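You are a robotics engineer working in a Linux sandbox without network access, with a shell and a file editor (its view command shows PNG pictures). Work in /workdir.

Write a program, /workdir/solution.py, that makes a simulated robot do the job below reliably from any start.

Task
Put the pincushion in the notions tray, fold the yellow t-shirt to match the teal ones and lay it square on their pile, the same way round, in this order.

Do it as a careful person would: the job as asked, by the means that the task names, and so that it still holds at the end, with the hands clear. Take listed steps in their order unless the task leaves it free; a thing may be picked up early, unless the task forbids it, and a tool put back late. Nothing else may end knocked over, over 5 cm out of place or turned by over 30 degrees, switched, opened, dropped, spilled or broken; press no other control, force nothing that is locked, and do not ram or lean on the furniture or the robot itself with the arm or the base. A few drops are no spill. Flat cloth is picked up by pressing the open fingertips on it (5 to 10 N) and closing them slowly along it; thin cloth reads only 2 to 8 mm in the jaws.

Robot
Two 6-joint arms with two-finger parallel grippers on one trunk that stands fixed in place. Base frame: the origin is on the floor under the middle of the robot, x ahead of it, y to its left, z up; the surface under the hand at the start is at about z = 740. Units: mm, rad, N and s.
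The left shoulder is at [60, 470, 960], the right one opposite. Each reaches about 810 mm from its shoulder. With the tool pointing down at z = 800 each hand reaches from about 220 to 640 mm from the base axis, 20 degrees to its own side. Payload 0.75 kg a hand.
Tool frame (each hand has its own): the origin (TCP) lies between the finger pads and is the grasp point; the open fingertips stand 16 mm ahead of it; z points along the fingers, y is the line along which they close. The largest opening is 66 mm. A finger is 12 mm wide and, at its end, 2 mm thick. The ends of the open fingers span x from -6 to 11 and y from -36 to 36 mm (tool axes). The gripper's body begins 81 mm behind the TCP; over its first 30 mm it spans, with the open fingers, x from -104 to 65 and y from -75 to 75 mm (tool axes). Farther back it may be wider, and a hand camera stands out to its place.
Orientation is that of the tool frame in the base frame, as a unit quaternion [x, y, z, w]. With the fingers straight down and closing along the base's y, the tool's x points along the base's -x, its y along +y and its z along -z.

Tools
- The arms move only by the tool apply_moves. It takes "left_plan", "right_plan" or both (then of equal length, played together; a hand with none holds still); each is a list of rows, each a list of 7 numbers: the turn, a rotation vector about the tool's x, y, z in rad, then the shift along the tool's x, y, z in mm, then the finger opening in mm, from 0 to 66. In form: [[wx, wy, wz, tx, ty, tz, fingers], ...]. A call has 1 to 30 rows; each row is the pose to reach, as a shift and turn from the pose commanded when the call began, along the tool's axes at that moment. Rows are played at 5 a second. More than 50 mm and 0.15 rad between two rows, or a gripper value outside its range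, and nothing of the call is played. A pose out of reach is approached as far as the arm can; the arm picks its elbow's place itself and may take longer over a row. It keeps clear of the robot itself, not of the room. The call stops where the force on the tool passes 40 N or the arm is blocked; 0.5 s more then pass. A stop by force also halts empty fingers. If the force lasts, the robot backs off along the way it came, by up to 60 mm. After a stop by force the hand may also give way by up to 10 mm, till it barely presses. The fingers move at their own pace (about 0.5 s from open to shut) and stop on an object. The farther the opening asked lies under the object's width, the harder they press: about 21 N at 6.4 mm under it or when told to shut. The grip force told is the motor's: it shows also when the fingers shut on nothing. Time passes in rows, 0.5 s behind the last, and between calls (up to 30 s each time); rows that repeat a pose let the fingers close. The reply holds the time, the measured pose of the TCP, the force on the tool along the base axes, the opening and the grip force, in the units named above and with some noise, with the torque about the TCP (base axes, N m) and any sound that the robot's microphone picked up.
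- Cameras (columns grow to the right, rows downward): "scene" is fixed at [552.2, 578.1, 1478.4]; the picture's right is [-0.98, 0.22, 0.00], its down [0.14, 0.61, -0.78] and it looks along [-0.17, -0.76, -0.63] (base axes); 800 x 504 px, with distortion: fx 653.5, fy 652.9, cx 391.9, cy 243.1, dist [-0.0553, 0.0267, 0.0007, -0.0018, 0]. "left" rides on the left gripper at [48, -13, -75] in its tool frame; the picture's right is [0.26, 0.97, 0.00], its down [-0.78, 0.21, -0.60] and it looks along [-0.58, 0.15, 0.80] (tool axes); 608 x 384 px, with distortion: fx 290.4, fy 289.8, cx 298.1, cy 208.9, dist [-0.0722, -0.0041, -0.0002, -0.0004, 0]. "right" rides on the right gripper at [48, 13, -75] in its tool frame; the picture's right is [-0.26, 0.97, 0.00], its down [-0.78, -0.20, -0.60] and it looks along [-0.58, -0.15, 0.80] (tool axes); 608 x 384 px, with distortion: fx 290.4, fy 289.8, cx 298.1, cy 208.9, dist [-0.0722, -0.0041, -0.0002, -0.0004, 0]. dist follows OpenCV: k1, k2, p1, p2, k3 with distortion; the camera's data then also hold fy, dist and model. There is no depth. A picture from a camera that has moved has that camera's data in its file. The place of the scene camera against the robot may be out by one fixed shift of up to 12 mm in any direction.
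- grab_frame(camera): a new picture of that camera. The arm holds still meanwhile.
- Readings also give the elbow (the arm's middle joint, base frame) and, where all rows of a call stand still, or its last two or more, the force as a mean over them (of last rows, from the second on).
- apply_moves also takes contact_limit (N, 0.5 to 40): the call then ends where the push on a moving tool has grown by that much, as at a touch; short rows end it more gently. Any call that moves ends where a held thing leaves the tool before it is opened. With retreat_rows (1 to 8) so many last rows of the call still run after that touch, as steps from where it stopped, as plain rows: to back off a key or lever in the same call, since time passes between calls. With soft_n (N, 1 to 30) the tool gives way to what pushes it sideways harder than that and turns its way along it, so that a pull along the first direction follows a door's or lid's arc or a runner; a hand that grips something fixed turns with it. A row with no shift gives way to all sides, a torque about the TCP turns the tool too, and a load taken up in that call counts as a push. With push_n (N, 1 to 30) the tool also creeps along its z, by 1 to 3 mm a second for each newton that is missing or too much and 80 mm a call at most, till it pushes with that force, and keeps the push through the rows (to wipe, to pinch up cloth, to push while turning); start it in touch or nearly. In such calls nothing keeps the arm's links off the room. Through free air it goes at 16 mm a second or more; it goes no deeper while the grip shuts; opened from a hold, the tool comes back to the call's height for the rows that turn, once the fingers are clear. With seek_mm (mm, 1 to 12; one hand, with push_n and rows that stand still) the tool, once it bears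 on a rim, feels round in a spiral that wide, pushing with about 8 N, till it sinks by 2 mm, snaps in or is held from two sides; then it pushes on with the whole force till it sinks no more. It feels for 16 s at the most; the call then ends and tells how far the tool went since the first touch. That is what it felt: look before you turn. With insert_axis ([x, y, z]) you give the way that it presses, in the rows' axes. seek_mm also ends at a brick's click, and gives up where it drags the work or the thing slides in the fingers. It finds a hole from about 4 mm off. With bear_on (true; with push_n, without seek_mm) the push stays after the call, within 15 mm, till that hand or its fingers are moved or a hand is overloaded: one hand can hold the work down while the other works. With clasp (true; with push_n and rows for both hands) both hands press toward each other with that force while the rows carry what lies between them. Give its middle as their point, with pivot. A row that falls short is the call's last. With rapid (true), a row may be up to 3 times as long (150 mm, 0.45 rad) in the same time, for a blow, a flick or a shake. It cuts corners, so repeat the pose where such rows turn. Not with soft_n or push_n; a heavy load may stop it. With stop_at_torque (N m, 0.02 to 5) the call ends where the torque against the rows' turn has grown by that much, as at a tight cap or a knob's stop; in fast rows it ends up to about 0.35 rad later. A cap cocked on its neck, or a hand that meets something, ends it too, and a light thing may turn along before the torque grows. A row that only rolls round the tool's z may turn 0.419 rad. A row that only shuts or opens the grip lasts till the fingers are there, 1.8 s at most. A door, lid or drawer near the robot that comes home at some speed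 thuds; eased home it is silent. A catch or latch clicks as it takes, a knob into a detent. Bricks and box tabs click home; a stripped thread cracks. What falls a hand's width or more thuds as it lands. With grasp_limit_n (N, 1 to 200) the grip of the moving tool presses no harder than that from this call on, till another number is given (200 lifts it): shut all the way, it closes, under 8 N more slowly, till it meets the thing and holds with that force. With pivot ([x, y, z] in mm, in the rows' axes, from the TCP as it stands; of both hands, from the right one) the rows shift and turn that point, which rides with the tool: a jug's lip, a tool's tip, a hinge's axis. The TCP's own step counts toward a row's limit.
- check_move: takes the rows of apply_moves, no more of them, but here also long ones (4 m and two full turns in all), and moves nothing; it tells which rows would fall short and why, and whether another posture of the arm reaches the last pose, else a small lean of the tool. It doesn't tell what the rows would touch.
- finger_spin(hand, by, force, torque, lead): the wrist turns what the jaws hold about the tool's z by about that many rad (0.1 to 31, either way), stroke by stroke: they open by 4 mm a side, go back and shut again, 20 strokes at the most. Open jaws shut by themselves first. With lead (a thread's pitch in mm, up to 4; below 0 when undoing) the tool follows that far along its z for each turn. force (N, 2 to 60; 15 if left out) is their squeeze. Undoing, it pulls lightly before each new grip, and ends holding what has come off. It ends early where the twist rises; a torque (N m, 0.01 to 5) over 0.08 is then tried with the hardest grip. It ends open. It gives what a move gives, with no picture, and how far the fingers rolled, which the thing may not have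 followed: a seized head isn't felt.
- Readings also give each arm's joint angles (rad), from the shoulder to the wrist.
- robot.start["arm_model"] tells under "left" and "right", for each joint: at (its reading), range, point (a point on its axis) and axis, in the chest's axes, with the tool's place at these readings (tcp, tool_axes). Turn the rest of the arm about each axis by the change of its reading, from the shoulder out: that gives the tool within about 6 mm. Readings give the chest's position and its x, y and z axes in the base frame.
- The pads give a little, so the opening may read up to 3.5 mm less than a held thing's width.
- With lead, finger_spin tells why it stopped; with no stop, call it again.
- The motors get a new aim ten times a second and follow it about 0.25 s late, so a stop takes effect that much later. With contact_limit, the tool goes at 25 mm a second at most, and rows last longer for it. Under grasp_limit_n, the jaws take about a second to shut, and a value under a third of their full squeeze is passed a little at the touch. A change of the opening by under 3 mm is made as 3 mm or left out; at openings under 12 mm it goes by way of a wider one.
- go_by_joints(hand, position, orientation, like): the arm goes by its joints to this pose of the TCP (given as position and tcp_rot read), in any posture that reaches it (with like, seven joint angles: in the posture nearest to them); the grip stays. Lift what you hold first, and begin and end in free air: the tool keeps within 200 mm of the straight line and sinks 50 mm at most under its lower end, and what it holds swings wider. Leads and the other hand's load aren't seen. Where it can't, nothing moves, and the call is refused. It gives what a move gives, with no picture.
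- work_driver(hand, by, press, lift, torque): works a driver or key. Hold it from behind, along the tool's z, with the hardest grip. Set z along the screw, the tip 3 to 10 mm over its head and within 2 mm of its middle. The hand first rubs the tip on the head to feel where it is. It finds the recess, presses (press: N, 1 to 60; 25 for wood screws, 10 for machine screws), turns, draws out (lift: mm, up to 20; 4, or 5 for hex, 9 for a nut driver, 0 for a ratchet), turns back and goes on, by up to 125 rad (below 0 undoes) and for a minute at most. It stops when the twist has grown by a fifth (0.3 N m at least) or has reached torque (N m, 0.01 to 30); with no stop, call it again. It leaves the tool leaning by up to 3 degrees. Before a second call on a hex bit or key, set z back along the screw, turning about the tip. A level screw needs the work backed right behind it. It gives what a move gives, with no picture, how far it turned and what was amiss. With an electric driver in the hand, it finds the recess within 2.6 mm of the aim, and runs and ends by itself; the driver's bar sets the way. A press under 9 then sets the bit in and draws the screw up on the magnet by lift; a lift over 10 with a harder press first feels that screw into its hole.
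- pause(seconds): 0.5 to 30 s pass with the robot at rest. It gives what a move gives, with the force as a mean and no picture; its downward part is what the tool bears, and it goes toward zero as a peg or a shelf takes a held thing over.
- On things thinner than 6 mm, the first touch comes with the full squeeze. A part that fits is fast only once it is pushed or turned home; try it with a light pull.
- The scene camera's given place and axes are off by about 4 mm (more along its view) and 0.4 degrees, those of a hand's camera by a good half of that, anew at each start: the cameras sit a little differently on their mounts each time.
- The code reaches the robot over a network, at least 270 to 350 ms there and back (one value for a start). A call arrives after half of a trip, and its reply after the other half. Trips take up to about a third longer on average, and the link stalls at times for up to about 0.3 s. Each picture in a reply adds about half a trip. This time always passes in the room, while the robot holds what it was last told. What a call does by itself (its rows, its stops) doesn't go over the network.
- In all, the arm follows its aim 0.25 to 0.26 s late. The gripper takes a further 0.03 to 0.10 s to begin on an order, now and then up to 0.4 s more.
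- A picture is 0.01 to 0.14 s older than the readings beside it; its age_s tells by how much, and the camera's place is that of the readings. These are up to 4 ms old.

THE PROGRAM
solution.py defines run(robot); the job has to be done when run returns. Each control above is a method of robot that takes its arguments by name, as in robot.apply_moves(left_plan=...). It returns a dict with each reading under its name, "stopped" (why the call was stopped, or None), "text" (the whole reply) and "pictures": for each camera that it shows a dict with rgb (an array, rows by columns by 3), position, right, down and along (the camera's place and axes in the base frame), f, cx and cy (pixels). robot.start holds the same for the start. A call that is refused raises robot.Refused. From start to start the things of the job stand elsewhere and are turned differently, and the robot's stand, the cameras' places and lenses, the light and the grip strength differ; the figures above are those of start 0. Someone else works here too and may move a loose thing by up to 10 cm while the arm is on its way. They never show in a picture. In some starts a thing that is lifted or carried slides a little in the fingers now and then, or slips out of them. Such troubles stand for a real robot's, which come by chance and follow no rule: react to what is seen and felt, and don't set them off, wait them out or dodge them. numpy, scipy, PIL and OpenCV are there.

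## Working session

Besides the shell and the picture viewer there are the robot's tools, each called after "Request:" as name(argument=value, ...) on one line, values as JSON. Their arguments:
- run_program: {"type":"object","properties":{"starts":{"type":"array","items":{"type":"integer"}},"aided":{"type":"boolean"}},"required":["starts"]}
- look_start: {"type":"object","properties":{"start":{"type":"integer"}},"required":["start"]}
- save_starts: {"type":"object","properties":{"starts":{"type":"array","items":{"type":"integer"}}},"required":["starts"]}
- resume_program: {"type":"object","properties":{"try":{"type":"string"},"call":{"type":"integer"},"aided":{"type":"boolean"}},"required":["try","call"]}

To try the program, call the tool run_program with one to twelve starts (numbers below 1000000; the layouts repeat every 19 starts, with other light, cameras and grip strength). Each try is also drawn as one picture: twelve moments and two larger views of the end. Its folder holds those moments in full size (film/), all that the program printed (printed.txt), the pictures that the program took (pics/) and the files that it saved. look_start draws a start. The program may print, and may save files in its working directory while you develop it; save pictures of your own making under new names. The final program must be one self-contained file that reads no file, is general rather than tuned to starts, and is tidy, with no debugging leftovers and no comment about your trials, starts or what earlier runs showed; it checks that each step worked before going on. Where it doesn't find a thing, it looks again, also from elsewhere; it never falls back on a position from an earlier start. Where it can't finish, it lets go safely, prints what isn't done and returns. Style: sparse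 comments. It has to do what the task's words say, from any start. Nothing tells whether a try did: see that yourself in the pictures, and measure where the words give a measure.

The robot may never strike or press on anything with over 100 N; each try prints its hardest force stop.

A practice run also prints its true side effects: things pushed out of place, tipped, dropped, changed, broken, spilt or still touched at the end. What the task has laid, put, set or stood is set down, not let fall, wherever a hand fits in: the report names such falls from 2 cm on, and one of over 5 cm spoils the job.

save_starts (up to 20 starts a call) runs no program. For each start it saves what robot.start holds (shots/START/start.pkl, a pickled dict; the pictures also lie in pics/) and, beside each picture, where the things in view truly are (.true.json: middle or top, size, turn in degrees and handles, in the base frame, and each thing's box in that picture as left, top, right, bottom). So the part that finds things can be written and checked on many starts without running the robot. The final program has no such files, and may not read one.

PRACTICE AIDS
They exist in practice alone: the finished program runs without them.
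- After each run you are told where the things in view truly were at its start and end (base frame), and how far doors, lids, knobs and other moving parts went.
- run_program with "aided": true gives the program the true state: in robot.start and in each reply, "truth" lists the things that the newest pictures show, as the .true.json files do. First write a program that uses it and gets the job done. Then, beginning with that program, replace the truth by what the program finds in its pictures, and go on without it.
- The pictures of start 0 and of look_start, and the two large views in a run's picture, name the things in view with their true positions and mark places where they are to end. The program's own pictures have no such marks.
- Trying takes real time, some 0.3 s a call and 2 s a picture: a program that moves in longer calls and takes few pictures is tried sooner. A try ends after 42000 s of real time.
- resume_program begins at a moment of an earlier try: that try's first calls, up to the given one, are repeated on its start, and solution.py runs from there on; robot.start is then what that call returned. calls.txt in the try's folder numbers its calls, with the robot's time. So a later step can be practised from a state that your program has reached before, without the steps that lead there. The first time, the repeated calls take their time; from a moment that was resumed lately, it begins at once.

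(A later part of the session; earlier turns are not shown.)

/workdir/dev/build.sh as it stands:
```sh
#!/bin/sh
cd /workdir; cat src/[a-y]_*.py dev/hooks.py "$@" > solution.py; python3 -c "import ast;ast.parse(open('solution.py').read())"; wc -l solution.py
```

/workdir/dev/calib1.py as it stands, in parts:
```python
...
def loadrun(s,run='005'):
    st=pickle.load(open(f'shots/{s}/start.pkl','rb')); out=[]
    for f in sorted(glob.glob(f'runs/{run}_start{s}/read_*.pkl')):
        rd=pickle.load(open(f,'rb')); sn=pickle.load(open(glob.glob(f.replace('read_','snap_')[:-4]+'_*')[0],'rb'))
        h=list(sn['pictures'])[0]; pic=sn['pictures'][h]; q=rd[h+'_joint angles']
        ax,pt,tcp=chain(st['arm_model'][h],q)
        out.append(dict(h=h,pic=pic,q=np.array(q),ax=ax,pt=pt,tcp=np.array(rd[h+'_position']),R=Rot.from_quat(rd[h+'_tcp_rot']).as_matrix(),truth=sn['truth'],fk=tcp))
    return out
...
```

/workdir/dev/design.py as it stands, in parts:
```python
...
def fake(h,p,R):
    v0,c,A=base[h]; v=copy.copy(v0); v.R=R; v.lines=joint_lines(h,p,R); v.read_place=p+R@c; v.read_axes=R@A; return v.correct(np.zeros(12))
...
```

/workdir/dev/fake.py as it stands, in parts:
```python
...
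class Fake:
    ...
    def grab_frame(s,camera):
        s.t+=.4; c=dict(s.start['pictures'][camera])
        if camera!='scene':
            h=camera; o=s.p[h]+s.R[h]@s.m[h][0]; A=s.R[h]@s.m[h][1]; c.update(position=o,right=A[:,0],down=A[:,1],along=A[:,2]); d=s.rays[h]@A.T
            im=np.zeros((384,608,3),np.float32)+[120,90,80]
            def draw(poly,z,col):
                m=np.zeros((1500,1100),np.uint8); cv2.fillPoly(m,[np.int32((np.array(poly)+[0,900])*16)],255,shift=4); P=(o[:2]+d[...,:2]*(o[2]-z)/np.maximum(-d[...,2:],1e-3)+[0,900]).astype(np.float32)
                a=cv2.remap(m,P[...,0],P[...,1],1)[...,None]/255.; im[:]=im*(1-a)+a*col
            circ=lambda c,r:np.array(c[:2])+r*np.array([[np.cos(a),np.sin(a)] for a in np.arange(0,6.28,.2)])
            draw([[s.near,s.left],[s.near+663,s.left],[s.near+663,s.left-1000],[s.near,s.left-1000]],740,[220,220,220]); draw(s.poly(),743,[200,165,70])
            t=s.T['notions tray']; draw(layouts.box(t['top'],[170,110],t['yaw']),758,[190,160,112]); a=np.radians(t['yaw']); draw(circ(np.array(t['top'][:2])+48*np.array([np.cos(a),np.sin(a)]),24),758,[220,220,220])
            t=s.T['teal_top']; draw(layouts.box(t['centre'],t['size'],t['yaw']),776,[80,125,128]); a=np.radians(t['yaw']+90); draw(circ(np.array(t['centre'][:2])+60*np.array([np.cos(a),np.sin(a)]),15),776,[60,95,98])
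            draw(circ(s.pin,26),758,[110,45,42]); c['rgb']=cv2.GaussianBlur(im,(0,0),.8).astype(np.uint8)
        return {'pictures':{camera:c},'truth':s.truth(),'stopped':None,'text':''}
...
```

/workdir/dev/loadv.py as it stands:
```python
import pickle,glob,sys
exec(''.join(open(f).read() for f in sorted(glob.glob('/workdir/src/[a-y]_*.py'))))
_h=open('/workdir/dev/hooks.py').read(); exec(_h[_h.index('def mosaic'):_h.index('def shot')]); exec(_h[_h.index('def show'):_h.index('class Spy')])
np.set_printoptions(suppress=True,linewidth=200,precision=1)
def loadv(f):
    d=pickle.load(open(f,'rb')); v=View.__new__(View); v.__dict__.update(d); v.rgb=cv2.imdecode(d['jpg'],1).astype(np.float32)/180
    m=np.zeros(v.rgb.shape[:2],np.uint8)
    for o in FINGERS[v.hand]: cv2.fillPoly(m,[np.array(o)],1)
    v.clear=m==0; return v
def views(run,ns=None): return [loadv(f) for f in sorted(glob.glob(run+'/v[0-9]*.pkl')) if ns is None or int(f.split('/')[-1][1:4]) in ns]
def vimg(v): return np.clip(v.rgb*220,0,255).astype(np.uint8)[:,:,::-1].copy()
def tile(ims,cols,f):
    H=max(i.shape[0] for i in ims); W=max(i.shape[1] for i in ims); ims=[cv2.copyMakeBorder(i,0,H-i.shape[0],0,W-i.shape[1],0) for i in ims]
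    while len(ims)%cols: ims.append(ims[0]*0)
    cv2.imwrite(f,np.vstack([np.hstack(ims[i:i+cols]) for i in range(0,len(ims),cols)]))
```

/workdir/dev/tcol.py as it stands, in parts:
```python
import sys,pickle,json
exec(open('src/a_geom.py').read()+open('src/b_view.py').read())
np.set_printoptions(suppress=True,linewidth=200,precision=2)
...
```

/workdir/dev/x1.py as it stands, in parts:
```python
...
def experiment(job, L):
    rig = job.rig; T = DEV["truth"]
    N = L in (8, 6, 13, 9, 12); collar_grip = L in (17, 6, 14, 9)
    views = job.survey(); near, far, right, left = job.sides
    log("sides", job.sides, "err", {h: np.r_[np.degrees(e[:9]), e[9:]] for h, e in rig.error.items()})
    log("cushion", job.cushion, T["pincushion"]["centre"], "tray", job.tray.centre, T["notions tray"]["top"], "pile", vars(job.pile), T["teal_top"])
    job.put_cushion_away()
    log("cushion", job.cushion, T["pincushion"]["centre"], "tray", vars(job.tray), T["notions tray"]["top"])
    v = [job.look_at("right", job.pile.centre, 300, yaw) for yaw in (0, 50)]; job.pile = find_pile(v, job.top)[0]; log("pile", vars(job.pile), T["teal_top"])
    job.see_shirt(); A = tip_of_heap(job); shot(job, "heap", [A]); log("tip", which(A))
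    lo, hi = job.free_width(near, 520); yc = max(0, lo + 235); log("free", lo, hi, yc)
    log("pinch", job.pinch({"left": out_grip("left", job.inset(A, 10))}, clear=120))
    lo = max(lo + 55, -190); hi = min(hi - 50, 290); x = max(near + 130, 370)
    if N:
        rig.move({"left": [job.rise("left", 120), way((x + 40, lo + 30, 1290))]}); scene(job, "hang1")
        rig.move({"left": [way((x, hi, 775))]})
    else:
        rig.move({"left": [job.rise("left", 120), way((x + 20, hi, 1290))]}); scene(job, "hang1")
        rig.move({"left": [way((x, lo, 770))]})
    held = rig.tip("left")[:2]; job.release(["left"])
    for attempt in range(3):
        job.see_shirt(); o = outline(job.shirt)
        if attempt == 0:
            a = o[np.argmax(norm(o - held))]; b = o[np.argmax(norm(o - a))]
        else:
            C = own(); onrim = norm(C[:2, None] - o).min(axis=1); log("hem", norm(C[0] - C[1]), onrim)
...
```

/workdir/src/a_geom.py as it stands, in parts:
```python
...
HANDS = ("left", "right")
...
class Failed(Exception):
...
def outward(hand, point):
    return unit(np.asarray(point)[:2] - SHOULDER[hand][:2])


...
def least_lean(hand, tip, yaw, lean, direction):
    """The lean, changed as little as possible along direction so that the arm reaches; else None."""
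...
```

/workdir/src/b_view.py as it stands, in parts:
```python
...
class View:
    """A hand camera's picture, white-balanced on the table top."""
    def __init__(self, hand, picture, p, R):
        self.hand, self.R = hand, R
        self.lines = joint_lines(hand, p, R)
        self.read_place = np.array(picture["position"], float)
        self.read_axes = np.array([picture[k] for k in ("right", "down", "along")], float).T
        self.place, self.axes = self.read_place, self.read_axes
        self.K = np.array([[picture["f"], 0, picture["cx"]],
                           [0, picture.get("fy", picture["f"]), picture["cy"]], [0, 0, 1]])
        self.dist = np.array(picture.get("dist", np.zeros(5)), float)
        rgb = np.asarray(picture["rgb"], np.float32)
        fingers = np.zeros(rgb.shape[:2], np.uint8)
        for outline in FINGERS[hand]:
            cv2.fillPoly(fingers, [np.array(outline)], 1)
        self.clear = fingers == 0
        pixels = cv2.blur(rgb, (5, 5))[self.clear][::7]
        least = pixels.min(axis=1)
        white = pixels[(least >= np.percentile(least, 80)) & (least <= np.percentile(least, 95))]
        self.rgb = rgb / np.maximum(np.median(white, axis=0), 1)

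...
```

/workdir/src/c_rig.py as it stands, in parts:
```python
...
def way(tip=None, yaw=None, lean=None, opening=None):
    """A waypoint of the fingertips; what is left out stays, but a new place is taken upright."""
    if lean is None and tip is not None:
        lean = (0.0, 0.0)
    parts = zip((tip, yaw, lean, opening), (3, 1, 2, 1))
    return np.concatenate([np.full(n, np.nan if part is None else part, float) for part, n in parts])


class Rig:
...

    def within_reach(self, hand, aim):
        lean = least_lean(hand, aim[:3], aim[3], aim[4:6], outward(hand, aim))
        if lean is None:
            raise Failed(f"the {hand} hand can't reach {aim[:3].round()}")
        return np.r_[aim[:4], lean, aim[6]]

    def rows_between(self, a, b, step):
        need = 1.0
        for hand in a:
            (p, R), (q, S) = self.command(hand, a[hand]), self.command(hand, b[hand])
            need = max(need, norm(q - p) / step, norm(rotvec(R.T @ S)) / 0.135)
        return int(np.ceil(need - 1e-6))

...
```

View /workdir/tmp/m1.png

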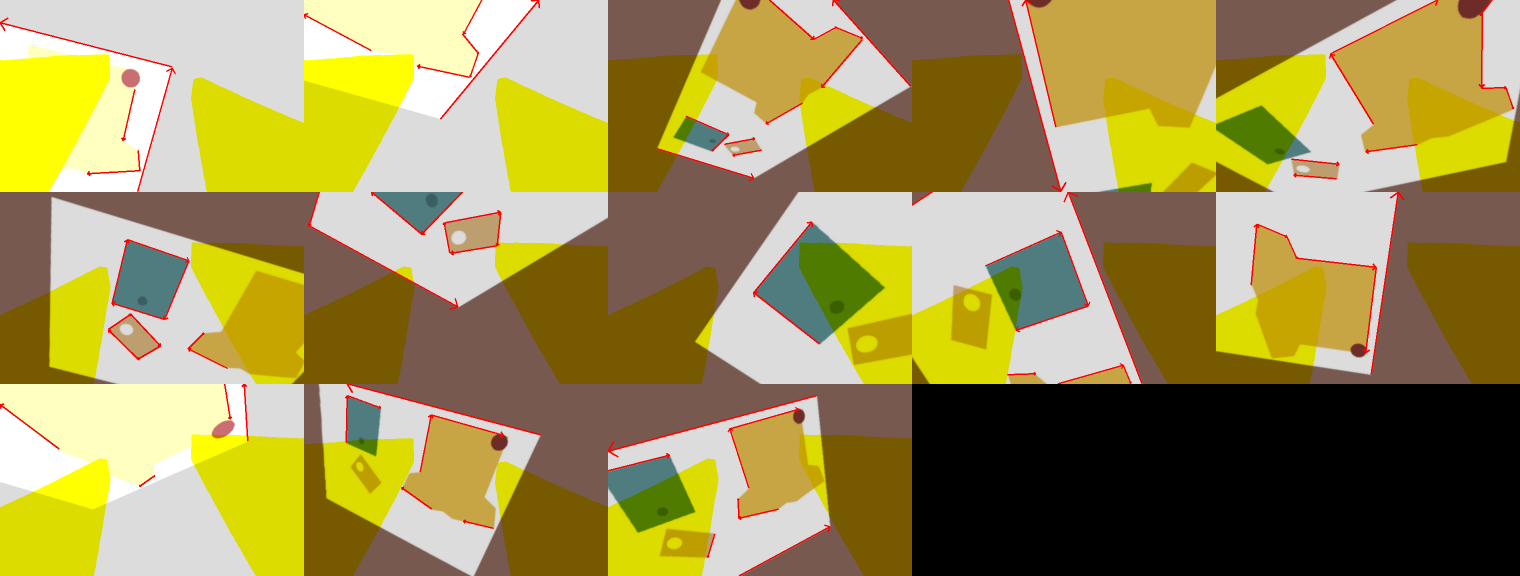

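```bash
cd /workdir && python3 - <<'E'
exec(open('dev/loadv.py').read()); sys.path.insert(0,'dev'); import calib1
for s in (1,4,12):
    D=calib1.loadrun(s)
    for h in HANDS:
        W=[]
        for d in D:
            if d['h']!=h: continue
            v=View(h,d['pic'],d['tcp'],d['R']); px=cv2.blur(d['pic']['rgb'],(5,5))[v.clear][::7].astype(float); l=px.min(1); W.append(np.median(px[l>=.88*np.percentile(l,97)],0))
        W=np.array(W); print(s,h,W[:,0].astype(int), 'b/r',(100*W[:,2]/W[:,0]).astype(int))
E
```

```text
1 left [254 242 240 245 217 218 243 239 227 234 247 240 244 214 248 232 220 231 254 253 242 239 216 238] b/r [77 76 77 76 76 76 76 77 76 76 76 77 76 76 76 77 77 76 79 77 76 76 76 76]
1 right [199 195 191 173 189 206 198 196 218 188 192 198 217 205 184 210 202 199 216 189 202 207 195 207] b/r [78 78 79 78 79 78 79 78 79 78 79 78 80 79 79 79 79 79 79 79 78 79 79 79]
4 left [220 207 213 207 209 206 211 198 227 214 226 223 203 212 203 209 196 207 205 217 217 215 207 219] b/r [79 77 78 78 78 78 78 78 78 78 79 78 78 78 78 78 78 78 78 78 77 78 78 78]
4 right [227 218 219 189 203 214 221 205 239 225 233 232 241 236 202 214 231 220 227 230 222 218 242 232] b/r [88 88 88 87 85 87 87 87 87 88 87 87 87 87 88 87 87 87 88 88 87 87 88 88]
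12 left [251 247 245 243 221 236 219 228 227 237 249 241 231 227 251 242 230 208 241 251 244 227 231 217] b/r [84 83 84 84 83 83 84 84 84 83 83 83 83 83 83 83 84 84 83 84 83 84 83 83]
12 right [254 229 254 233 222 248 231 241 224 240 223 250 251 254 228 254 254 235 222 234 251 248 245 234] b/r [87 87 87 87 88 87 87 87 87 87 87 87 88 89 87 89 90 87 87 87 87 87 87 87]
```

```bash
cd /workdir && python3 - <<'E'
s=open('src/b_view.py').read()
s=s.replace("white = pixels[(least >= np.percentile(least, 80)) & (least <= np.percentile(least, 95))]","white = pixels[least >= 0.85 * np.percentile(least, 97)]")
open('src/b_view.py','w').write(s)
s=open('dev/fake.py').read()
s=s.replace("c['rgb']=cv2.GaussianBlur","im[cv2.imread(f'/workdir/tmp/mask_{h}.png',0)<90]=20; c['rgb']=cv2.GaussianBlur")
open('dev/fake.py','w').write(s)
E
dev/build.sh dev/x1.py; time python3 dev/fake.py N 8; cut -c1-250 tmp/fake/log.txt | tail -n +15 | sed 's/err \[[^]]*\] F \[0 0 0\]//g'
```

```text
910 solution.py
start 8
, np.where(np.isnan(w), start[hand], w))
                  ~~~~~~~~~~~~~~~~~^^^^^^^^^^^^^^^^^^^^^^^^^^^^^^^^^^^^^^^^^^^^^
  File "/workdir/solution.py", line 338, in within_reach
    raise Failed(f"the {hand} hand can't reach {aim[:3].round()}")
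Failed: the left hand can't reach [ 442. -160. 1290.]

wall 8 t 90.30000000000005
sides [ 272.5  936.2 -716.5  284.4] err {'left': array([-0.,  0., -0., -0.,  0., -0., -0., -0., -0., -0.,  0.,  0.]), 'right': array([ 0. , -0. ,  0. , -0. ,  0. ,  0. , -0. , -0. , -0. , -0.1,  0.1, -0. ])}
cushion [327.  175.4] [327.0, 175.0, 756.0] tray [ 648. -386.] [648.0, -386.0, 745.0] pile {'centre': array([ 425.1, -396.2]), 'axis': array([ 1., -0.]), 'length': 198.2362518310547, 'width': 178.0996551513672} {'name': 'folded teal t-shirt', 'centre
  c30 t=46.1 w=5 | l [352, 175, 1188, -2, -14, -24, 66]  op 66.0 | r [352, -175, 1188, 2, -14, 24, 66]  op 66.0 
  c33 t=48.8 w=6 | l [270, 300, 1130, -20, 0, 0, 66]  op 66.0 
  c34 t=51.6 w=6 | r [580, -396, 970, 8, -5, -1, 66]  op 66.0 
  c36 t=56.3 w=6 | r [315, 145, 811, 68, 12, 29, 66]  op 66.0 
  c38 t=57.9 w=6 | r [322, 163, 781, 68, 12, 29, 66]  op 66.0 
  c39 t=59.6 w=6 | r [330, 182, 747, 68, 13, 30, 30]  op 50 
  c40 t=64.4 w=6 | r [668, -362, 786, 10, 20, 4, 30]  op 50 
  c41 t=65.9 w=6 | r [668, -362, 751, 10, 20, 4, 30]  op 50 
  c42 t=67.5 w=6 | r [668, -362, 791, 10, 20, 4, 64]  op 64.0 
  c43 t=71.0 w=6 | l [352, 175, 1188, -2, -14, -24, 66]  op 66.0 | r [352, -175, 1188, 2, -14, 24, 66]  op 66.0 
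  c46 t=74.7 w=7 | r [580, -396, 970, 8, -5, -1, 66]  op 66.0 
cushion [ 661.8 -362.9] [327.0, 175.0, 756.0] tray {'centre': array([ 648.1, -385.9]), 'axis': array([0.6, 0.8]), 'length': 168.8025360107422, 'width': 109.77680206298828} [648.0, -386.0, 745.0]
  c48 t=77.3 w=7 | r [335, -396, 1040, 0, -12, 0, 66]  op 66.0 
  c50 t=80.2 w=7 | r [367, -465, 1040, 50, -8, -9, 66]  op 66.0 
pile {'centre': array([ 425. , -395.6]), 'axis': array([ 1., -0.]), 'length': 198.62925720214844, 'width': 179.04144287109375} {'name': 'folded teal t-shirt', 'centre': [425.0, -396.0, 770.0], 'size': [180.0, 199.0, 20.0], 'yaw': -92.0, 'tilt': 0, 'f
  c52 t=83.2 w=8 | l [352, 175, 1188, -2, -14, -24, 66]  op 66.0 | r [352, -175, 1188, 2, -14, 24, 66]  op 66.0 
SHOT 1 heap c54 v24 {'own_corners': [[np.float64(303.0), np.float64(195.0), 741], [np.float64(303.0), np.float64(-95.0), 741], [np.float64(643.0), np.float64(275.0), 741], [np.float64(643.0), np.float64(-175.0), 741]], 'neck': [433.0, 9.0, 773.0], 'l
tip A@4
free -298.0 284.3934821209211 0
  c55 t=87.7 w=8 | l [635, 263, 761, -20, 6, -2, 36]  op 36.0 
  c56 t=90.3 w=8 | l [635, 263, 733, -20, 6, -2, 0]  op 3 
pinch True
Traceback (most recent call last):
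  File "/workdir/solution.py", line 817, in run
    try: experiment(job, layout(robot))
         ~~~~~~~~~~^^^^^^^^^^^^^^^^^^^^
  File "/workdir/solution.py", line 850, in experiment
    rig.move({"left": [job.rise("left", 120), way((x + 40, lo + 30, 1290))]}); scene(job, "hang1")
    ~~~~~~~~^^^^^^^^^^^^^^^^^^^^^^^^^^^^^^^^^^^^^^^^^^^^^^^^^^^^^^^^^^^^^^^^^
  File "/workdir/solution.py", line 780, in move
    r = _move(self, ways, step, **o)
  File "/workdir/solution.py", line 365, in move
    rows = self.plan(ways, step)
  File "/workdir/solution.py", line 356, in plan
    goal = {hand: self.within_reach(hand, np.where(np.isnan(w), start[hand], w))
                  ~~~~~~~~~~~~~~~~~^^^^^^^^^^^^^^^^^^^^^^^^^^^^^^^^^^^^^^^^^^^^^
  File "/workdir/solution.py", line 338, in within_reach
    raise Failed(f"the {hand} hand can't reach {aim[:3].round()}")
Failed: the left hand can't reach [ 442. -160. 1290.]

real	0m8.978s
user	0m7.943s
sys	0m1.465s
```

```bash
cd /workdir && python3 - <<'E'
s=open('src/c_rig.py').read()
old=s[s.index('    def within_reach'):s.index('    def rows_between')]
s=s.replace(old,'''    def within_reach(self, hand, aim):
        """The aim, leaned as far as needed and, at the very limit, drawn a little toward the shoulder."""
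        out = outward(hand, aim)
        for short in range(0, 90, 5):
            tip = aim[:3] - short * np.append(out, 0)
            lean = least_lean(hand, tip, aim[3], aim[4:6], out)
            if lean is not None:
                return np.r_[tip, aim[3], lean, aim[6]]
        raise Failed(f"the {hand} hand can't reach {aim[:3].round()}")

''')
open('src/c_rig.py','w').write(s)
s=open('dev/x1.py').read()
s=s.replace("way((x + 40, lo + 30, 1290))","way((x + 20, max(lo + 30, -130), 1270))").replace("(x + 20, hi, 1290)","(x + 20, hi, 1270)")
open('dev/x1.py','w').write(s)
E
dev/build.sh dev/x1.py; time python3 dev/fake.py N 8; cut -c1-150 tmp/fake/log.txt | tail -n +36 | sed 's/err \[[^]]*\] F \[0 0 0\]//g' | grep -v "352, 175"; python3 dev/fake.py F 1 14 17 36 11 0;  python3 dev/fake.py N 6 13 9 12
```

```text
914 solution.py
start 8
wall 14 t 246.70000000000022
  c55 t=87.7 w=9 | l [635, 263, 761, -20, 6, -2, 36]  op 36.0 
  c56 t=90.3 w=9 | l [635, 263, 733, -20, 6, -2, 0]  op 3 
pinch True
  c57 t=94.6 w=9 | l [422, -130, 1270, -20, 43, -72, 0]  op 3 
SCENE 2 hang1 c58 {'own_corners': [[np.float64(303.0), np.float64(195.0), 741], [np.float64(303.0), np.float64(-95.0), 741], [np.float64(643.0), np.fl
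  c59 t=98.6 w=9 | l [402, 234, 775, -20, 0, 0, 0]  op 3 
  c60 t=100.5 w=9 | l [402, 234, 835, -20, 0, 0, 40]  op 40.0 
SHOT 3 line c63 v26 {'own_corners': [[np.float64(303.0), np.float64(195.0), 741], [np.float64(303.0), np.float64(-95.0), 741], [np.float64(643.0), np.
ends hem0@4 B@6 492.54441424099
  c64 t=107.6 w=9 | l [313, 185, 761, -48, 0, 0, 36]  op 36.0 | r [635, -161, 761, 28, 15, 8, 36]  
  c65 t=110.2 w=9 | l [313, 185, 733, -48, 0, 0, 0]  op 3 | r [635, -161, 733, 28, 15, 8, 0]  op 3 
pinch True
  c66 t=114.3 w=9 | l [650, 215, 1140, -20, 42, -18, 0]  op 3 | r [650, -215, 1140, 20, 42, 18, 0] err [-0. -0.  0.] F [0 0
gap 430 429.9999999999996
SCENE 4 hang2 c67 {'own_corners': [[np.float64(303.0), np.float64(195.0), 741], [np.float64(303.0), np.float64(-95.0), 741], [np.float64(643.0), np.fl
  c68 t=117.9 w=9 | l [347, 205, 754, -20, 0, 0, 0]  op 3 | r [347, -205, 754, 20, 0, 0, 0]  op 
  c69 t=119.8 w=10 | l [347, 205, 814, -20, 0, 0, 40]  op 40.0 | r [347, -205, 814, 20, 0, 0, 40]  
hem 290.0 [4.2 4.2]
SHOT 5 hem c75 v30 {'own_corners': [[np.float64(303.0), np.float64(195.0), 741], [np.float64(303.0), np.float64(-95.0), 741], [np.float64(643.0), np.f
  c76 t=128.7 w=11 | l [311, 186, 761, -15, 0, 0, 36]  op 36.0 | r [311, -86, 761, 15, 0, 0, 36] err [ 0. -0. -0.] F [0 0 0
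  c77 t=131.4 w=11 | l [311, 186, 733, -15, 0, 0, 0]  op 3 | r [311, -86, 733, 15, 0, 0, 0]  op 
pinch True
  c78 t=135.8 w=11 | l [690, 138, 1180, -20, 62, -33, 0]  op 3 | r [690, -138, 1180, 20, 62, 33, 0] err [-0. -0.  0.] F [0 
gap 275 274.99999999999943
SCENE 6 hang2 c79 {'own_corners': [[np.float64(303.0), np.float64(195.0), 741], [np.float64(303.0), np.float64(-95.0), 741], [np.float64(643.0), np.fl
  c80 t=139.9 w=11 | l [302, 128, 754, -20, 0, 0, 0]  op 3 | r [302, -128, 754, 20, 0, 0, 0]  op
  c81 t=141.7 w=11 | l [302, 128, 814, -20, 0, 0, 40]  op 40.0 | r [302, -128, 814, 20, 0, 0, 40] err [-0. -0.  0.] F [0 0 
SHOT 7 flat c84 v32 {'own_corners': [[np.float64(303.0), np.float64(195.0), 741], [np.float64(303.0), np.float64(-95.0), 741], [np.float64(643.0), np.
area 119964.0
edge 142.0 sleeve [313.8 214. ]
  c85 t=147.4 w=11 | r [270, -300, 1130, 20, 0, 0, 66]  op 66.0 
  c86 t=150.5 w=11 | l [325, 186, 761, 0, 0, 0, 36]  op 36.0 
  c87 t=153.1 w=11 | l [325, 186, 733, 0, 0, 0, 0]  op 3 
fold pinch True
  c88 t=155.4 w=11 | l [325, 86, 756, 0, 0, 0, 0]  op 3 
  c89 t=157.2 w=11 | l [325, 86, 816, 0, 0, 0, 30]  op 30.0 
  c90 t=160.1 w=11 | l [617, 264, 761, 0, 2, 0, 36]  op 36.0 
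  c91 t=162.7 w=11 | l [617, 264, 733, 0, 2, 0, 0]  op 3 
fold pinch True
  c92 t=166.0 w=11 | l [617, 8, 756, 0, 30, -25, 0]  op 3 
  c93 t=167.8 w=11 | l [617, 8, 816, 0, 30, -25, 30]  op 30.0 
SHOT 8 side_left c96 v34 {'own_corners': [[np.float64(303.0), np.float64(195.0), 741], [np.float64(303.0), np.float64(-95.0), 741], [np.float64(643.0)
edge 142.0 sleeve [ 313.8 -212.1]
  c97 t=173.9 w=12 | l [270, 300, 1130, -20, 0, 0, 66]  op 66.0 
  c98 t=177.0 w=12 | r [325, -86, 761, 0, 0, 0, 36]  op 36.0 
  c99 t=179.6 w=12 | r [325, -86, 733, 0, 0, 0, 0]  op 3 
fold pinch True
  c100 t=181.9 w=12 | r [325, 14, 756, 0, 0, 0, 0]  op 3 
  c101 t=183.7 w=12 | r [325, 14, 816, 0, 0, 0, 30]  op 30.0 
  c102 t=186.6 w=12 | r [617, -162, 761, 0, 15, 0, 36]  op 36.0 
  c103 t=189.2 w=12 | r [617, -162, 733, 0, 15, 0, 0]  op 3 
fold pinch True
  c104 t=192.5 w=12 | r [592, 65, 756, 0, 37, 37, 0]  op 3 
  c105 t=194.3 w=12 | r [592, 65, 816, 0, 37, 37, 30]  op 30.0 
SHOT 9 side_right c108 v36 {'own_corners': [[np.float64(303.0), np.float64(195.0), 741], [np.float64(303.0), np.float64(-95.0), 741], [np.float64(643.
strip 377.0 {'left': np.float64(142.0), 'right': np.float64(-142.0)} -220.0 222.0
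  c109 t=201.6 w=13 | l [323, 182, 764, 0, 0, -18, 36]  op 36.0 | r [323, -82, 764, 0, 0, 18, 36] err [-0. -0.  0.] F [0 0 
  c110 t=204.3 w=13 | l [323, 182, 736, 0, 0, -18, 0]  op 3 | r [323, -82, 736, 0, 0, 18, 0]  op
pinch True
  c111 t=208.1 w=13 | l [645, 182, 768, 0, 9, -22, 0]  op 3 | r [645, -82, 768, 0, 19, 31, 0]  o
SCENE 10 half c112 {'own_corners': [[np.float64(303.0), np.float64(195.0), 741], [np.float64(303.0), np.float64(-95.0), 741], [np.float64(643.0), np.f
  c113 t=210.4 w=13 | l [645, 182, 828, 0, 10, -23, 30]  op 30.0 | r [645, -82, 828, 0, 19, 31, 30] err [-0. -0.  0.] F [0 
SHOT 11 packet c116 v38 {'own_corners': [[np.float64(303.0), np.float64(195.0), 741], [np.float64(303.0), np.float64(-95.0), 741], [np.float64(643.0),
packet {'centre': array([492.,  51.]), 'axis': array([ 1., -0.]), 'length': 376.0, 'width': 442.0}
  c117 t=216.3 w=13 | l [270, 300, 1130, -20, 0, 0, 66]  op 66.0 
  c118 t=220.3 w=13 | r [310, 51, 765, 90, 15, 0, 56]  op 56.0 
  c119 t=223.0 w=13 | r [310, 51, 737, 90, 15, 0, 0]  op 3 
pinch True
yaw 90.0 -92.0213623046875
  c120 t=225.6 w=13 | r [390, 51, 1005, 90, 12, 19, 0]  op 3 
SCENE 12 packet_up c121 {'own_corners': [[np.float64(303.0), np.float64(195.0), 741], [np.float64(303.0), np.float64(-95.0), 741], [np.float64(643.0),
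  c122 t=231.7 w=14 | r [460, -397, 1005, -92, 0, 0, 0]  op 3 
SCENE 13 packet_over c123 {'own_corners': [[np.float64(303.0), np.float64(195.0), 741], [np.float64(303.0), np.float64(-95.0), 741], [np.float64(643.0
  c124 t=235.1 w=14 | r [245, -389, 802, -92, 0, 0, 0]  op 3 
SCENE 14 packet_down c125 {'own_corners': [[np.float64(303.0), np.float64(195.0), 741], [np.float64(303.0), np.float64(-95.0), 741], [np.float64(643.0
  c126 t=237.4 w=14 | r [245, -389, 862, -92, 0, 0, 40]  op 40.0 
  c127 t=240.8 w=14 | r [335, -396, 1040, 0, -12, 0, 66]  op 66.0 
  c129 t=243.7 w=14 | r [367, -465, 1040, 50, -8, -9, 66]  op 66.0 
SHOT 15 end c130 v40 {'own_corners': [[np.float64(303.0), np.float64(195.0), 741], [np.float64(303.0), np.float64(-95.0), 741], [np.float64(643.0), np
start 1
wall 16 t 260.9500000000001
start 14
wall 17 t 282.45
start 17
wall 16 t 282.65000000000003
start 36
wall 17 t 281.05
start 11
wall 15 t 280.05
start 0
wall 14 t 263.1500000000001
start 6
 np.where(np.isnan(w), start[hand], w))
                  ~~~~~~~~~~~~~~~~~^^^^^^^^^^^^^^^^^^^^^^^^^^^^^^^^^^^^^^^^^^^^^
  File "/workdir/solution.py", line 343, in within_reach
    raise Failed(f"the {hand} hand can't reach {aim[:3].round()}")
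Failed: the right hand can't reach [ 318. -468. 1005.]

wall 13 t 237.9000000000002
start 13
wall 14 t 263.90000000000015
start 9
 np.where(np.isnan(w), start[hand], w))
                  ~~~~~~~~~~~~~~~~~^^^^^^^^^^^^^^^^^^^^^^^^^^^^^^^^^^^^^^^^^^^^^
  File "/workdir/solution.py", line 343, in within_reach
    raise Failed(f"the {hand} hand can't reach {aim[:3].round()}")
Failed: the right hand can't reach [ 348. -435. 1005.]

wall 12 t 220.7000000000002
start 12
wall 13 t 263.50000000000017
real	0m15.591s
user	0m12.891s
sys	0m2.507s
```

```bash
cd /workdir && sed -i 's/collar_grip = L in (17, 6, 14, 9)/collar_grip = L in (17, 14, 11)/' dev/x1.py && dev/build.sh dev/x1.py && python3 dev/fake.py N 6 9
```

```text
914 solution.py
start 6
wall 11 t 263.30000000000024
start 9
wall 11 t 245.50000000000026
```

Request:
run_program(starts=[8,6,13,9,12,36,14,1,0,11], aided=true)

```text
start 8: the program ran to its end; ended at 293 s after 143 calls; force stops 2, the hardest at 51 N; side effects: none; picture: runs/006_start8/film.png
truly, at the start (base frame, mm): pincushion middle [327.0, 175.0, 756.0], turned -85.0 degrees; notions tray top [648.0, -386.0, 745.0], turned -126.0 degrees; yellow t-shirt middle [441.0, -43.0, 770.0], its own corners (two of the hem, then the upper outer ends) [[385.0, -55.0, 741.0], [403.0, 7.0, 741.0], [431.0, 54.0, 741.0], [483.0, -65.0, 741.0]], the middle of its top edge [433.0, 9.0, 773.0], 22% lying open; folded teal t-shirt middle [425.0, -396.0, 770.0], turned -92.0 degrees; folded teal t-shirt middle [419.0, -403.0, 750.0], turned -95.0 degrees
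truly, at the end (base frame, mm): pincushion middle [661.0, -364.0, 761.0], turned -144.0 degrees; notions tray top [648.0, -386.0, 745.0], turned -126.0 degrees; yellow t-shirt middle [423.0, -7.0, 749.0], its own corners (two of the hem, then the upper outer ends) [[267.0, -49.0, 750.0], [284.0, 42.0, 775.0], [452.0, -16.0, 758.0], [481.0, -34.0, 747.0]], the middle of its top edge [604.0, 12.0, 742.0], 52% lying open
wall 1101 t 292.3

start 6: the program ran to its end; ended at 314 s after 145 calls; force stops 1, the hardest at 50 N; side effects: none; picture: runs/006_start6/film.png
truly, at the start (base frame, mm): pincushion middle [270.0, 206.0, 756.0], turned -138.0 degrees; notions tray top [606.0, -446.0, 745.0], turned -126.0 degrees; yellow t-shirt middle [382.0, -97.0, 770.0], its own corners (two of the hem, then the upper outer ends) [[332.0, -123.0, 741.0], [332.0, -59.0, 741.0], [346.0, -6.0, 741.0], [429.0, -105.0, 741.0]], the middle of its top edge [361.0, -48.0, 772.0], 22% lying open; folded teal t-shirt middle [363.0, -457.0, 770.0], turned -76.0 degrees; folded teal t-shirt middle [359.0, -461.0, 750.0], turned -79.0 degrees; notions tray middle [606.0, -446.0, 751.0], turned -126.0 degrees; binding reel middle [589.0, -495.0, 753.0], turned -141.0 degrees
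truly, at the end (base frame, mm): pincushion middle [625.0, -424.0, 761.0], turned 144.0 degrees; notions tray top [607.0, -445.0, 745.0], turned -126.0 degrees; yellow t-shirt middle [369.0, 8.0, 748.0], its own corners (two of the hem, then the upper outer ends) [[226.0, -106.0, 765.0], [250.0, 38.0, 771.0], [416.0, 208.0, 742.0], [447.0, -12.0, 749.0]], the middle of its top edge [547.0, 23.0, 743.0], 68% lying open
wall 991 t 312.4

start 13: the program ran to its end; ended at 159 s after 93 calls; force stops 0; side effects: none; picture: runs/006_start13/film.png
truly, at the start (base frame, mm): pincushion middle [247.0, 214.0, 756.0], turned -125.0 degrees; notions tray top [551.0, -396.0, 745.0], turned -63.0 degrees; yellow t-shirt middle [394.0, 4.0, 770.0], its own corners (two of the hem, then the upper outer ends) [[348.0, -29.0, 741.0], [339.0, 34.0, 741.0], [345.0, 89.0, 741.0], [442.0, 3.0, 741.0]], the middle of its top edge [365.0, 49.0, 772.0], 21% lying open; folded teal t-shirt middle [316.0, -424.0, 770.0], turned -89.0 degrees; notions tray middle [551.0, -396.0, 751.0], turned -63.0 degrees; folded teal t-shirt middle [312.0, -431.0, 750.0], turned -91.0 degrees; binding reel middle [587.0, -434.0, 753.0], turned -78.0 degrees; fabric bolt middle [750.0, -451.0, 794.0], turned -90.0 degrees; fabric bolt middle [750.0, -459.0, 758.0], turned -93.0 degrees
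truly, at the end (base frame, mm): pincushion middle [210.0, -3.0, 756.0], turned -143.0 degrees; notions tray top [551.0, -396.0, 745.0], turned -63.0 degrees; yellow t-shirt middle [394.0, 4.0, 770.0], its own corners (two of the hem, then the upper outer ends) [[348.0, -29.0, 741.0], [339.0, 34.0, 741.0], [345.0, 89.0, 741.0], [442.0, 3.0, 741.0]], the middle of its top edge [365.0, 49.0, 772.0], 21% lying open; folded teal t-shirt middle [316.0, -424.0, 770.0], turned -89.0 degrees; folded teal t-shirt middle [312.0, -431.0, 750.0], turned -91.0 degrees; notions tray middle [551.0, -396.0, 751.0], turned -63.0 degrees; binding reel middle [587.0, -434.0, 753.0], turned -78.0 degrees

         ~~~~~~~~~~^^^^^^^^^^^^^^^^^^^^
  File "solution.py", line 846, in experiment
    job.put_cushion_away()
    ~~~~~~~~~~~~~~~~~~~~^^
  File "solution.py", line 707, in put_cushion_away
    raise Failed("the pincushion is not in the tray")
<run_path>.Failed: the pincushion is not in the tray

wall 123 t 158.4

start 9: the program ran to its end; ended at 294 s after 142 calls; force stops 1, the hardest at 56 N; side effects: none; picture: runs/006_start9/film.png
truly, at the start (base frame, mm): pincushion middle [258.0, 177.0, 756.0], turned 13.0 degrees; notions tray top [617.0, -445.0, 745.0], turned -96.0 degrees; yellow t-shirt middle [476.0, -86.0, 770.0], its own corners (two of the hem, then the upper outer ends) [[424.0, -109.0, 741.0], [429.0, -45.0, 741.0], [448.0, 7.0, 741.0], [522.0, -99.0, 741.0]], the middle of its top edge [459.0, -36.0, 772.0], 21% lying open; folded teal t-shirt middle [391.0, -417.0, 770.0], turned -67.0 degrees; folded teal t-shirt middle [388.0, -421.0, 750.0], turned -70.0 degrees; notions tray middle [617.0, -445.0, 751.0], turned -96.0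 degrees
truly, at the end (base frame, mm): pincushion middle [620.0, -423.0, 761.0], turned -55.0 degrees; notions tray top [620.0, -444.0, 745.0], turned -96.0 degrees; yellow t-shirt middle [317.0, -29.0, 751.0], its own corners (two of the hem, then the upper outer ends) [[222.0, -133.0, 773.0], [239.0, 25.0, 751.0], [489.0, 110.0, 747.0], [177.0, -126.0, 759.0]], the middle of its top edge [388.0, -101.0, 743.0], 48% lying open
wall 1144 t 293.1

start 12: the program ran to its end; ended at 296 s after 145 calls; force stops 2, the hardest at 67 N; side effects: none; picture: runs/006_start12/film.png
truly, at the start (base frame, mm): pincushion middle [347.0, 258.0, 756.0], turned -101.0 degrees; notions tray top [554.0, -243.0, 745.0], turned -84.0 degrees; yellow t-shirt middle [494.0, 44.0, 770.0], its own corners (two of the hem, then the upper outer ends) [[443.0, 18.0, 741.0], [444.0, 82.0, 741.0], [459.0, 135.0, 741.0], [541.0, 35.0, 741.0]], the middle of its top edge [473.0, 93.0, 773.0], 22% lying open; folded teal t-shirt middle [343.0, -369.0, 770.0], turned -91.0 degrees; folded teal t-shirt middle [337.0, -376.0, 750.0], turned -94.0 degrees; notions tray middle [554.0, -243.0, 751.0], turned -84.0 degrees; binding reel middle [574.0, -291.0, 753.0], turned -99.0 degrees
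truly, at the end (base frame, mm): pincushion middle [536.0, -241.0, 761.0], turned -174.0 degrees; notions tray top [554.0, -243.0, 745.0], turned -84.0 degrees; yellow t-shirt middle [365.0, 85.0, 747.0], its own corners (two of the hem, then the upper outer ends) [[248.0, -37.0, 769.0], [261.0, 197.0, 768.0], [436.0, 287.0, 743.0], [407.0, -107.0, 741.0]], the middle of its top edge [542.0, 82.0, 743.0], 77% lying open
wall 1043 t 295.1

start 36: the program ran to its end; ended at 151 s after 93 calls; force stops 0; side effects: pincushion was dropped, not set down; pincushion was let fall 6 cm into its place; picture: runs/006_start36/film.png
truly, at the start (base frame, mm): pincushion middle [318.0, 205.0, 756.0], turned 129.0 degrees; notions tray top [559.0, -352.0, 745.0], turned -74.0 degrees; yellow t-shirt middle [360.0, -60.0, 770.0], its own corners (two of the hem, then the upper outer ends) [[306.0, -78.0, 741.0], [316.0, -15.0, 741.0], [339.0, 35.0, 741.0], [405.0, -76.0, 741.0]], the middle of its top edge [346.0, -9.0, 773.0], 21% lying open; folded teal t-shirt middle [314.0, -347.0, 770.0], turned -79.0 degrees; folded teal t-shirt middle [309.0, -352.0, 750.0], turned -81.0 degrees; notions tray middle [559.0, -352.0, 751.0], turned -74.0 degrees
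truly, at the end (base frame, mm): pincushion middle [213.0, -1.0, 756.0], turned 102.0 degrees; notions tray top [559.0, -352.0, 745.0], turned -74.0 degrees; yellow t-shirt middle [360.0, -60.0, 770.0], its own corners (two of the hem, then the upper outer ends) [[306.0, -78.0, 741.0], [316.0, -15.0, 741.0], [339.0, 35.0, 741.0], [405.0, -76.0, 741.0]], the middle of its top edge [346.0, -9.0, 773.0], 21% lying open; folded teal t-shirt middle [314.0, -347.0, 770.0], turned -79.0 degrees; folded teal t-shirt middle [309.0, -352.0, 750.0], turned -81.0 degrees; notions tray middle [559.0, -352.0, 751.0], turned -74.0 degrees

         ~~~~~~~~~~^^^^^^^^^^^^^^^^^^^^
  File "solution.py", line 846, in experiment
    job.put_cushion_away()
    ~~~~~~~~~~~~~~~~~~~~^^
  File "solution.py", line 707, in put_cushion_away
    raise Failed("the pincushion is not in the tray")
<run_path>.Failed: the pincushion is not in the tray

wall 119 t 150.0

start 14: the program ran to its end; ended at 328 s after 153 calls; force stops 1, the hardest at 40 N; side effects: none; picture: runs/006_start14/film.png
truly, at the start (base frame, mm): pincushion middle [427.0, 165.0, 756.0], turned -106.0 degrees; notions tray top [609.0, -320.0, 745.0], turned -62.0 degrees; yellow t-shirt middle [494.0, -9.0, 770.0], its own corners (two of the hem, then the upper outer ends) [[439.0, -27.0, 741.0], [449.0, 36.0, 741.0], [471.0, 86.0, 741.0], [539.0, -24.0, 741.0]], the middle of its top edge [479.0, 42.0, 772.0], 22% lying open; folded teal t-shirt middle [375.0, -326.0, 770.0], turned -102.0 degrees; folded teal t-shirt middle [366.0, -332.0, 750.0], turned -104.0 degrees
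truly, at the end (base frame, mm): pincushion middle [589.0, -311.0, 761.0], turned 177.0 degrees; notions tray top [609.0, -320.0, 745.0], turned -62.0 degrees; yellow t-shirt middle [429.0, -273.0, 778.0], its own corners (two of the hem, then the upper outer ends) [[340.0, -87.0, 749.0], [515.0, -235.0, 742.0], [389.0, -436.0, 773.0], [333.0, -224.0, 800.0]], the middle of its top edge [527.0, -323.0, 763.0], 44% lying open
wall 1285 t 326.6

start 1: the program ran to its end; ended at 310 s after 140 calls; force stops 1, the hardest at 54 N; side effects: none; picture: runs/006_start1/film.png
truly, at the start (base frame, mm): pincushion middle [306.0, 87.0, 756.0], turned 37.0 degrees; notions tray top [605.0, -369.0, 745.0], turned -76.0 degrees; yellow t-shirt middle [426.0, -86.0, 770.0], its own corners (two of the hem, then the upper outer ends) [[381.0, -121.0, 741.0], [370.0, -58.0, 741.0], [375.0, -3.0, 741.0], [474.0, -87.0, 741.0]], the middle of its top edge [396.0, -43.0, 772.0], 21% lying open; folded teal t-shirt middle [365.0, -385.0, 770.0], turned -70.0 degrees; folded teal t-shirt middle [362.0, -390.0, 750.0], turned -72.0 degrees; notions tray middle [605.0, -369.0, 751.0], turned -76.0 degrees; binding reel middle [632.0, -414.0, 753.0], turned -91.0 degrees
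truly, at the end (base frame, mm): pincushion middle [599.0, -346.0, 761.0], turned -16.0 degrees; yellow t-shirt middle [467.0, -11.0, 745.0], its own corners (two of the hem, then the upper outer ends) [[649.0, 125.0, 743.0], [660.0, -131.0, 742.0], [387.0, -148.0, 741.0], [403.0, 86.0, 766.0]], the middle of its top edge [293.0, -3.0, 742.0], 81% lying open
wall 1315 t 308.7

start 0: the program ran to its end; ended at 300 s after 157 calls; force stops 3, the hardest at 55 N; side effects: none; picture: runs/006_start0/film.png
truly, at the start (base frame, mm): pincushion middle [277.0, 97.0, 756.0], turned -112.0 degrees; notions tray top [617.0, -439.0, 745.0], turned -54.0 degrees; yellow t-shirt middle [506.0, -80.0, 770.0], its own corners (two of the hem, then the upper outer ends) [[451.0, -97.0, 741.0], [463.0, -34.0, 741.0], [487.0, 16.0, 741.0], [551.0, -97.0, 741.0]], the middle of its top edge [494.0, -28.0, 773.0], 22% lying open; folded teal t-shirt middle [393.0, -470.0, 770.0], turned -97.0 degrees; folded teal t-shirt middle [385.0, -476.0, 750.0], turned -100.0 degrees; notions tray middle [617.0, -439.0, 751.0], turned -54.0 degrees; binding reel middle [658.0, -471.0, 753.0], turned -69.0 degrees
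truly, at the end (base frame, mm): pincushion middle [596.0, -423.0, 761.0], turned -176.0 degrees; notions tray top [617.0, -439.0, 745.0], turned -54.0 degrees; yellow t-shirt middle [294.0, 60.0, 757.0], its own corners (two of the hem, then the upper outer ends) [[318.0, 13.0, 741.0], [311.0, 85.0, 741.0], [309.0, 181.0, 749.0], [355.0, -69.0, 752.0]], the middle of its top edge [357.0, 118.0, 742.0], 32% lying open
wall 768 t 298.6

start 11: the program ran to its end; ended at 126 s after 81 calls; force stops 0; side effects: pincushion was dropped, not set down; pincushion was let fall 5 cm into its place; picture: runs/006_start11/film.png
truly, at the start (base frame, mm): pincushion middle [291.0, 281.0, 756.0], turned -164.0 degrees; notions tray top [559.0, -308.0, 745.0], turned -102.0 degrees; yellow t-shirt middle [370.0, -57.0, 770.0], its own corners (two of the hem, then the upper outer ends) [[317.0, -80.0, 741.0], [322.0, -16.0, 741.0], [340.0, 36.0, 741.0], [416.0, -69.0, 741.0]], the middle of its top edge [351.0, -7.0, 773.0], 22% lying open; folded teal t-shirt middle [299.0, -260.0, 770.0], turned -86.0 degrees; folded teal t-shirt middle [295.0, -267.0, 750.0], turned -89.0 degrees; notions tray middle [559.0, -308.0, 751.0], turned -102.0 degrees; binding reel middle [563.0, -360.0, 753.0], turned -117.0 degrees
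truly, at the end (base frame, mm): pincushion middle [220.0, -6.0, 756.0], turned 161.0 degrees; notions tray top [559.0, -308.0, 745.0], turned -102.0 degrees; yellow t-shirt middle [370.0, -57.0, 770.0], its own corners (two of the hem, then the upper outer ends) [[317.0, -80.0, 741.0], [322.0, -16.0, 741.0], [340.0, 36.0, 741.0], [416.0, -69.0, 741.0]], the middle of its top edge [351.0, -7.0, 773.0], 22% lying open; ball of yarn middle [660.0, 510.0, 1149.0], turned 6.0 degrees

         ~~~~~~~~~~^^^^^^^^^^^^^^^^^^^^
  File "solution.py", line 846, in experiment
    job.put_cushion_away()
    ~~~~~~~~~~~~~~~~~~~~^^
  File "solution.py", line 707, in put_cushion_away
    raise Failed("the pincushion is not in the tray")
<run_path>.Failed: the pincushion is not in the tray

wall 107 t 125.7
```

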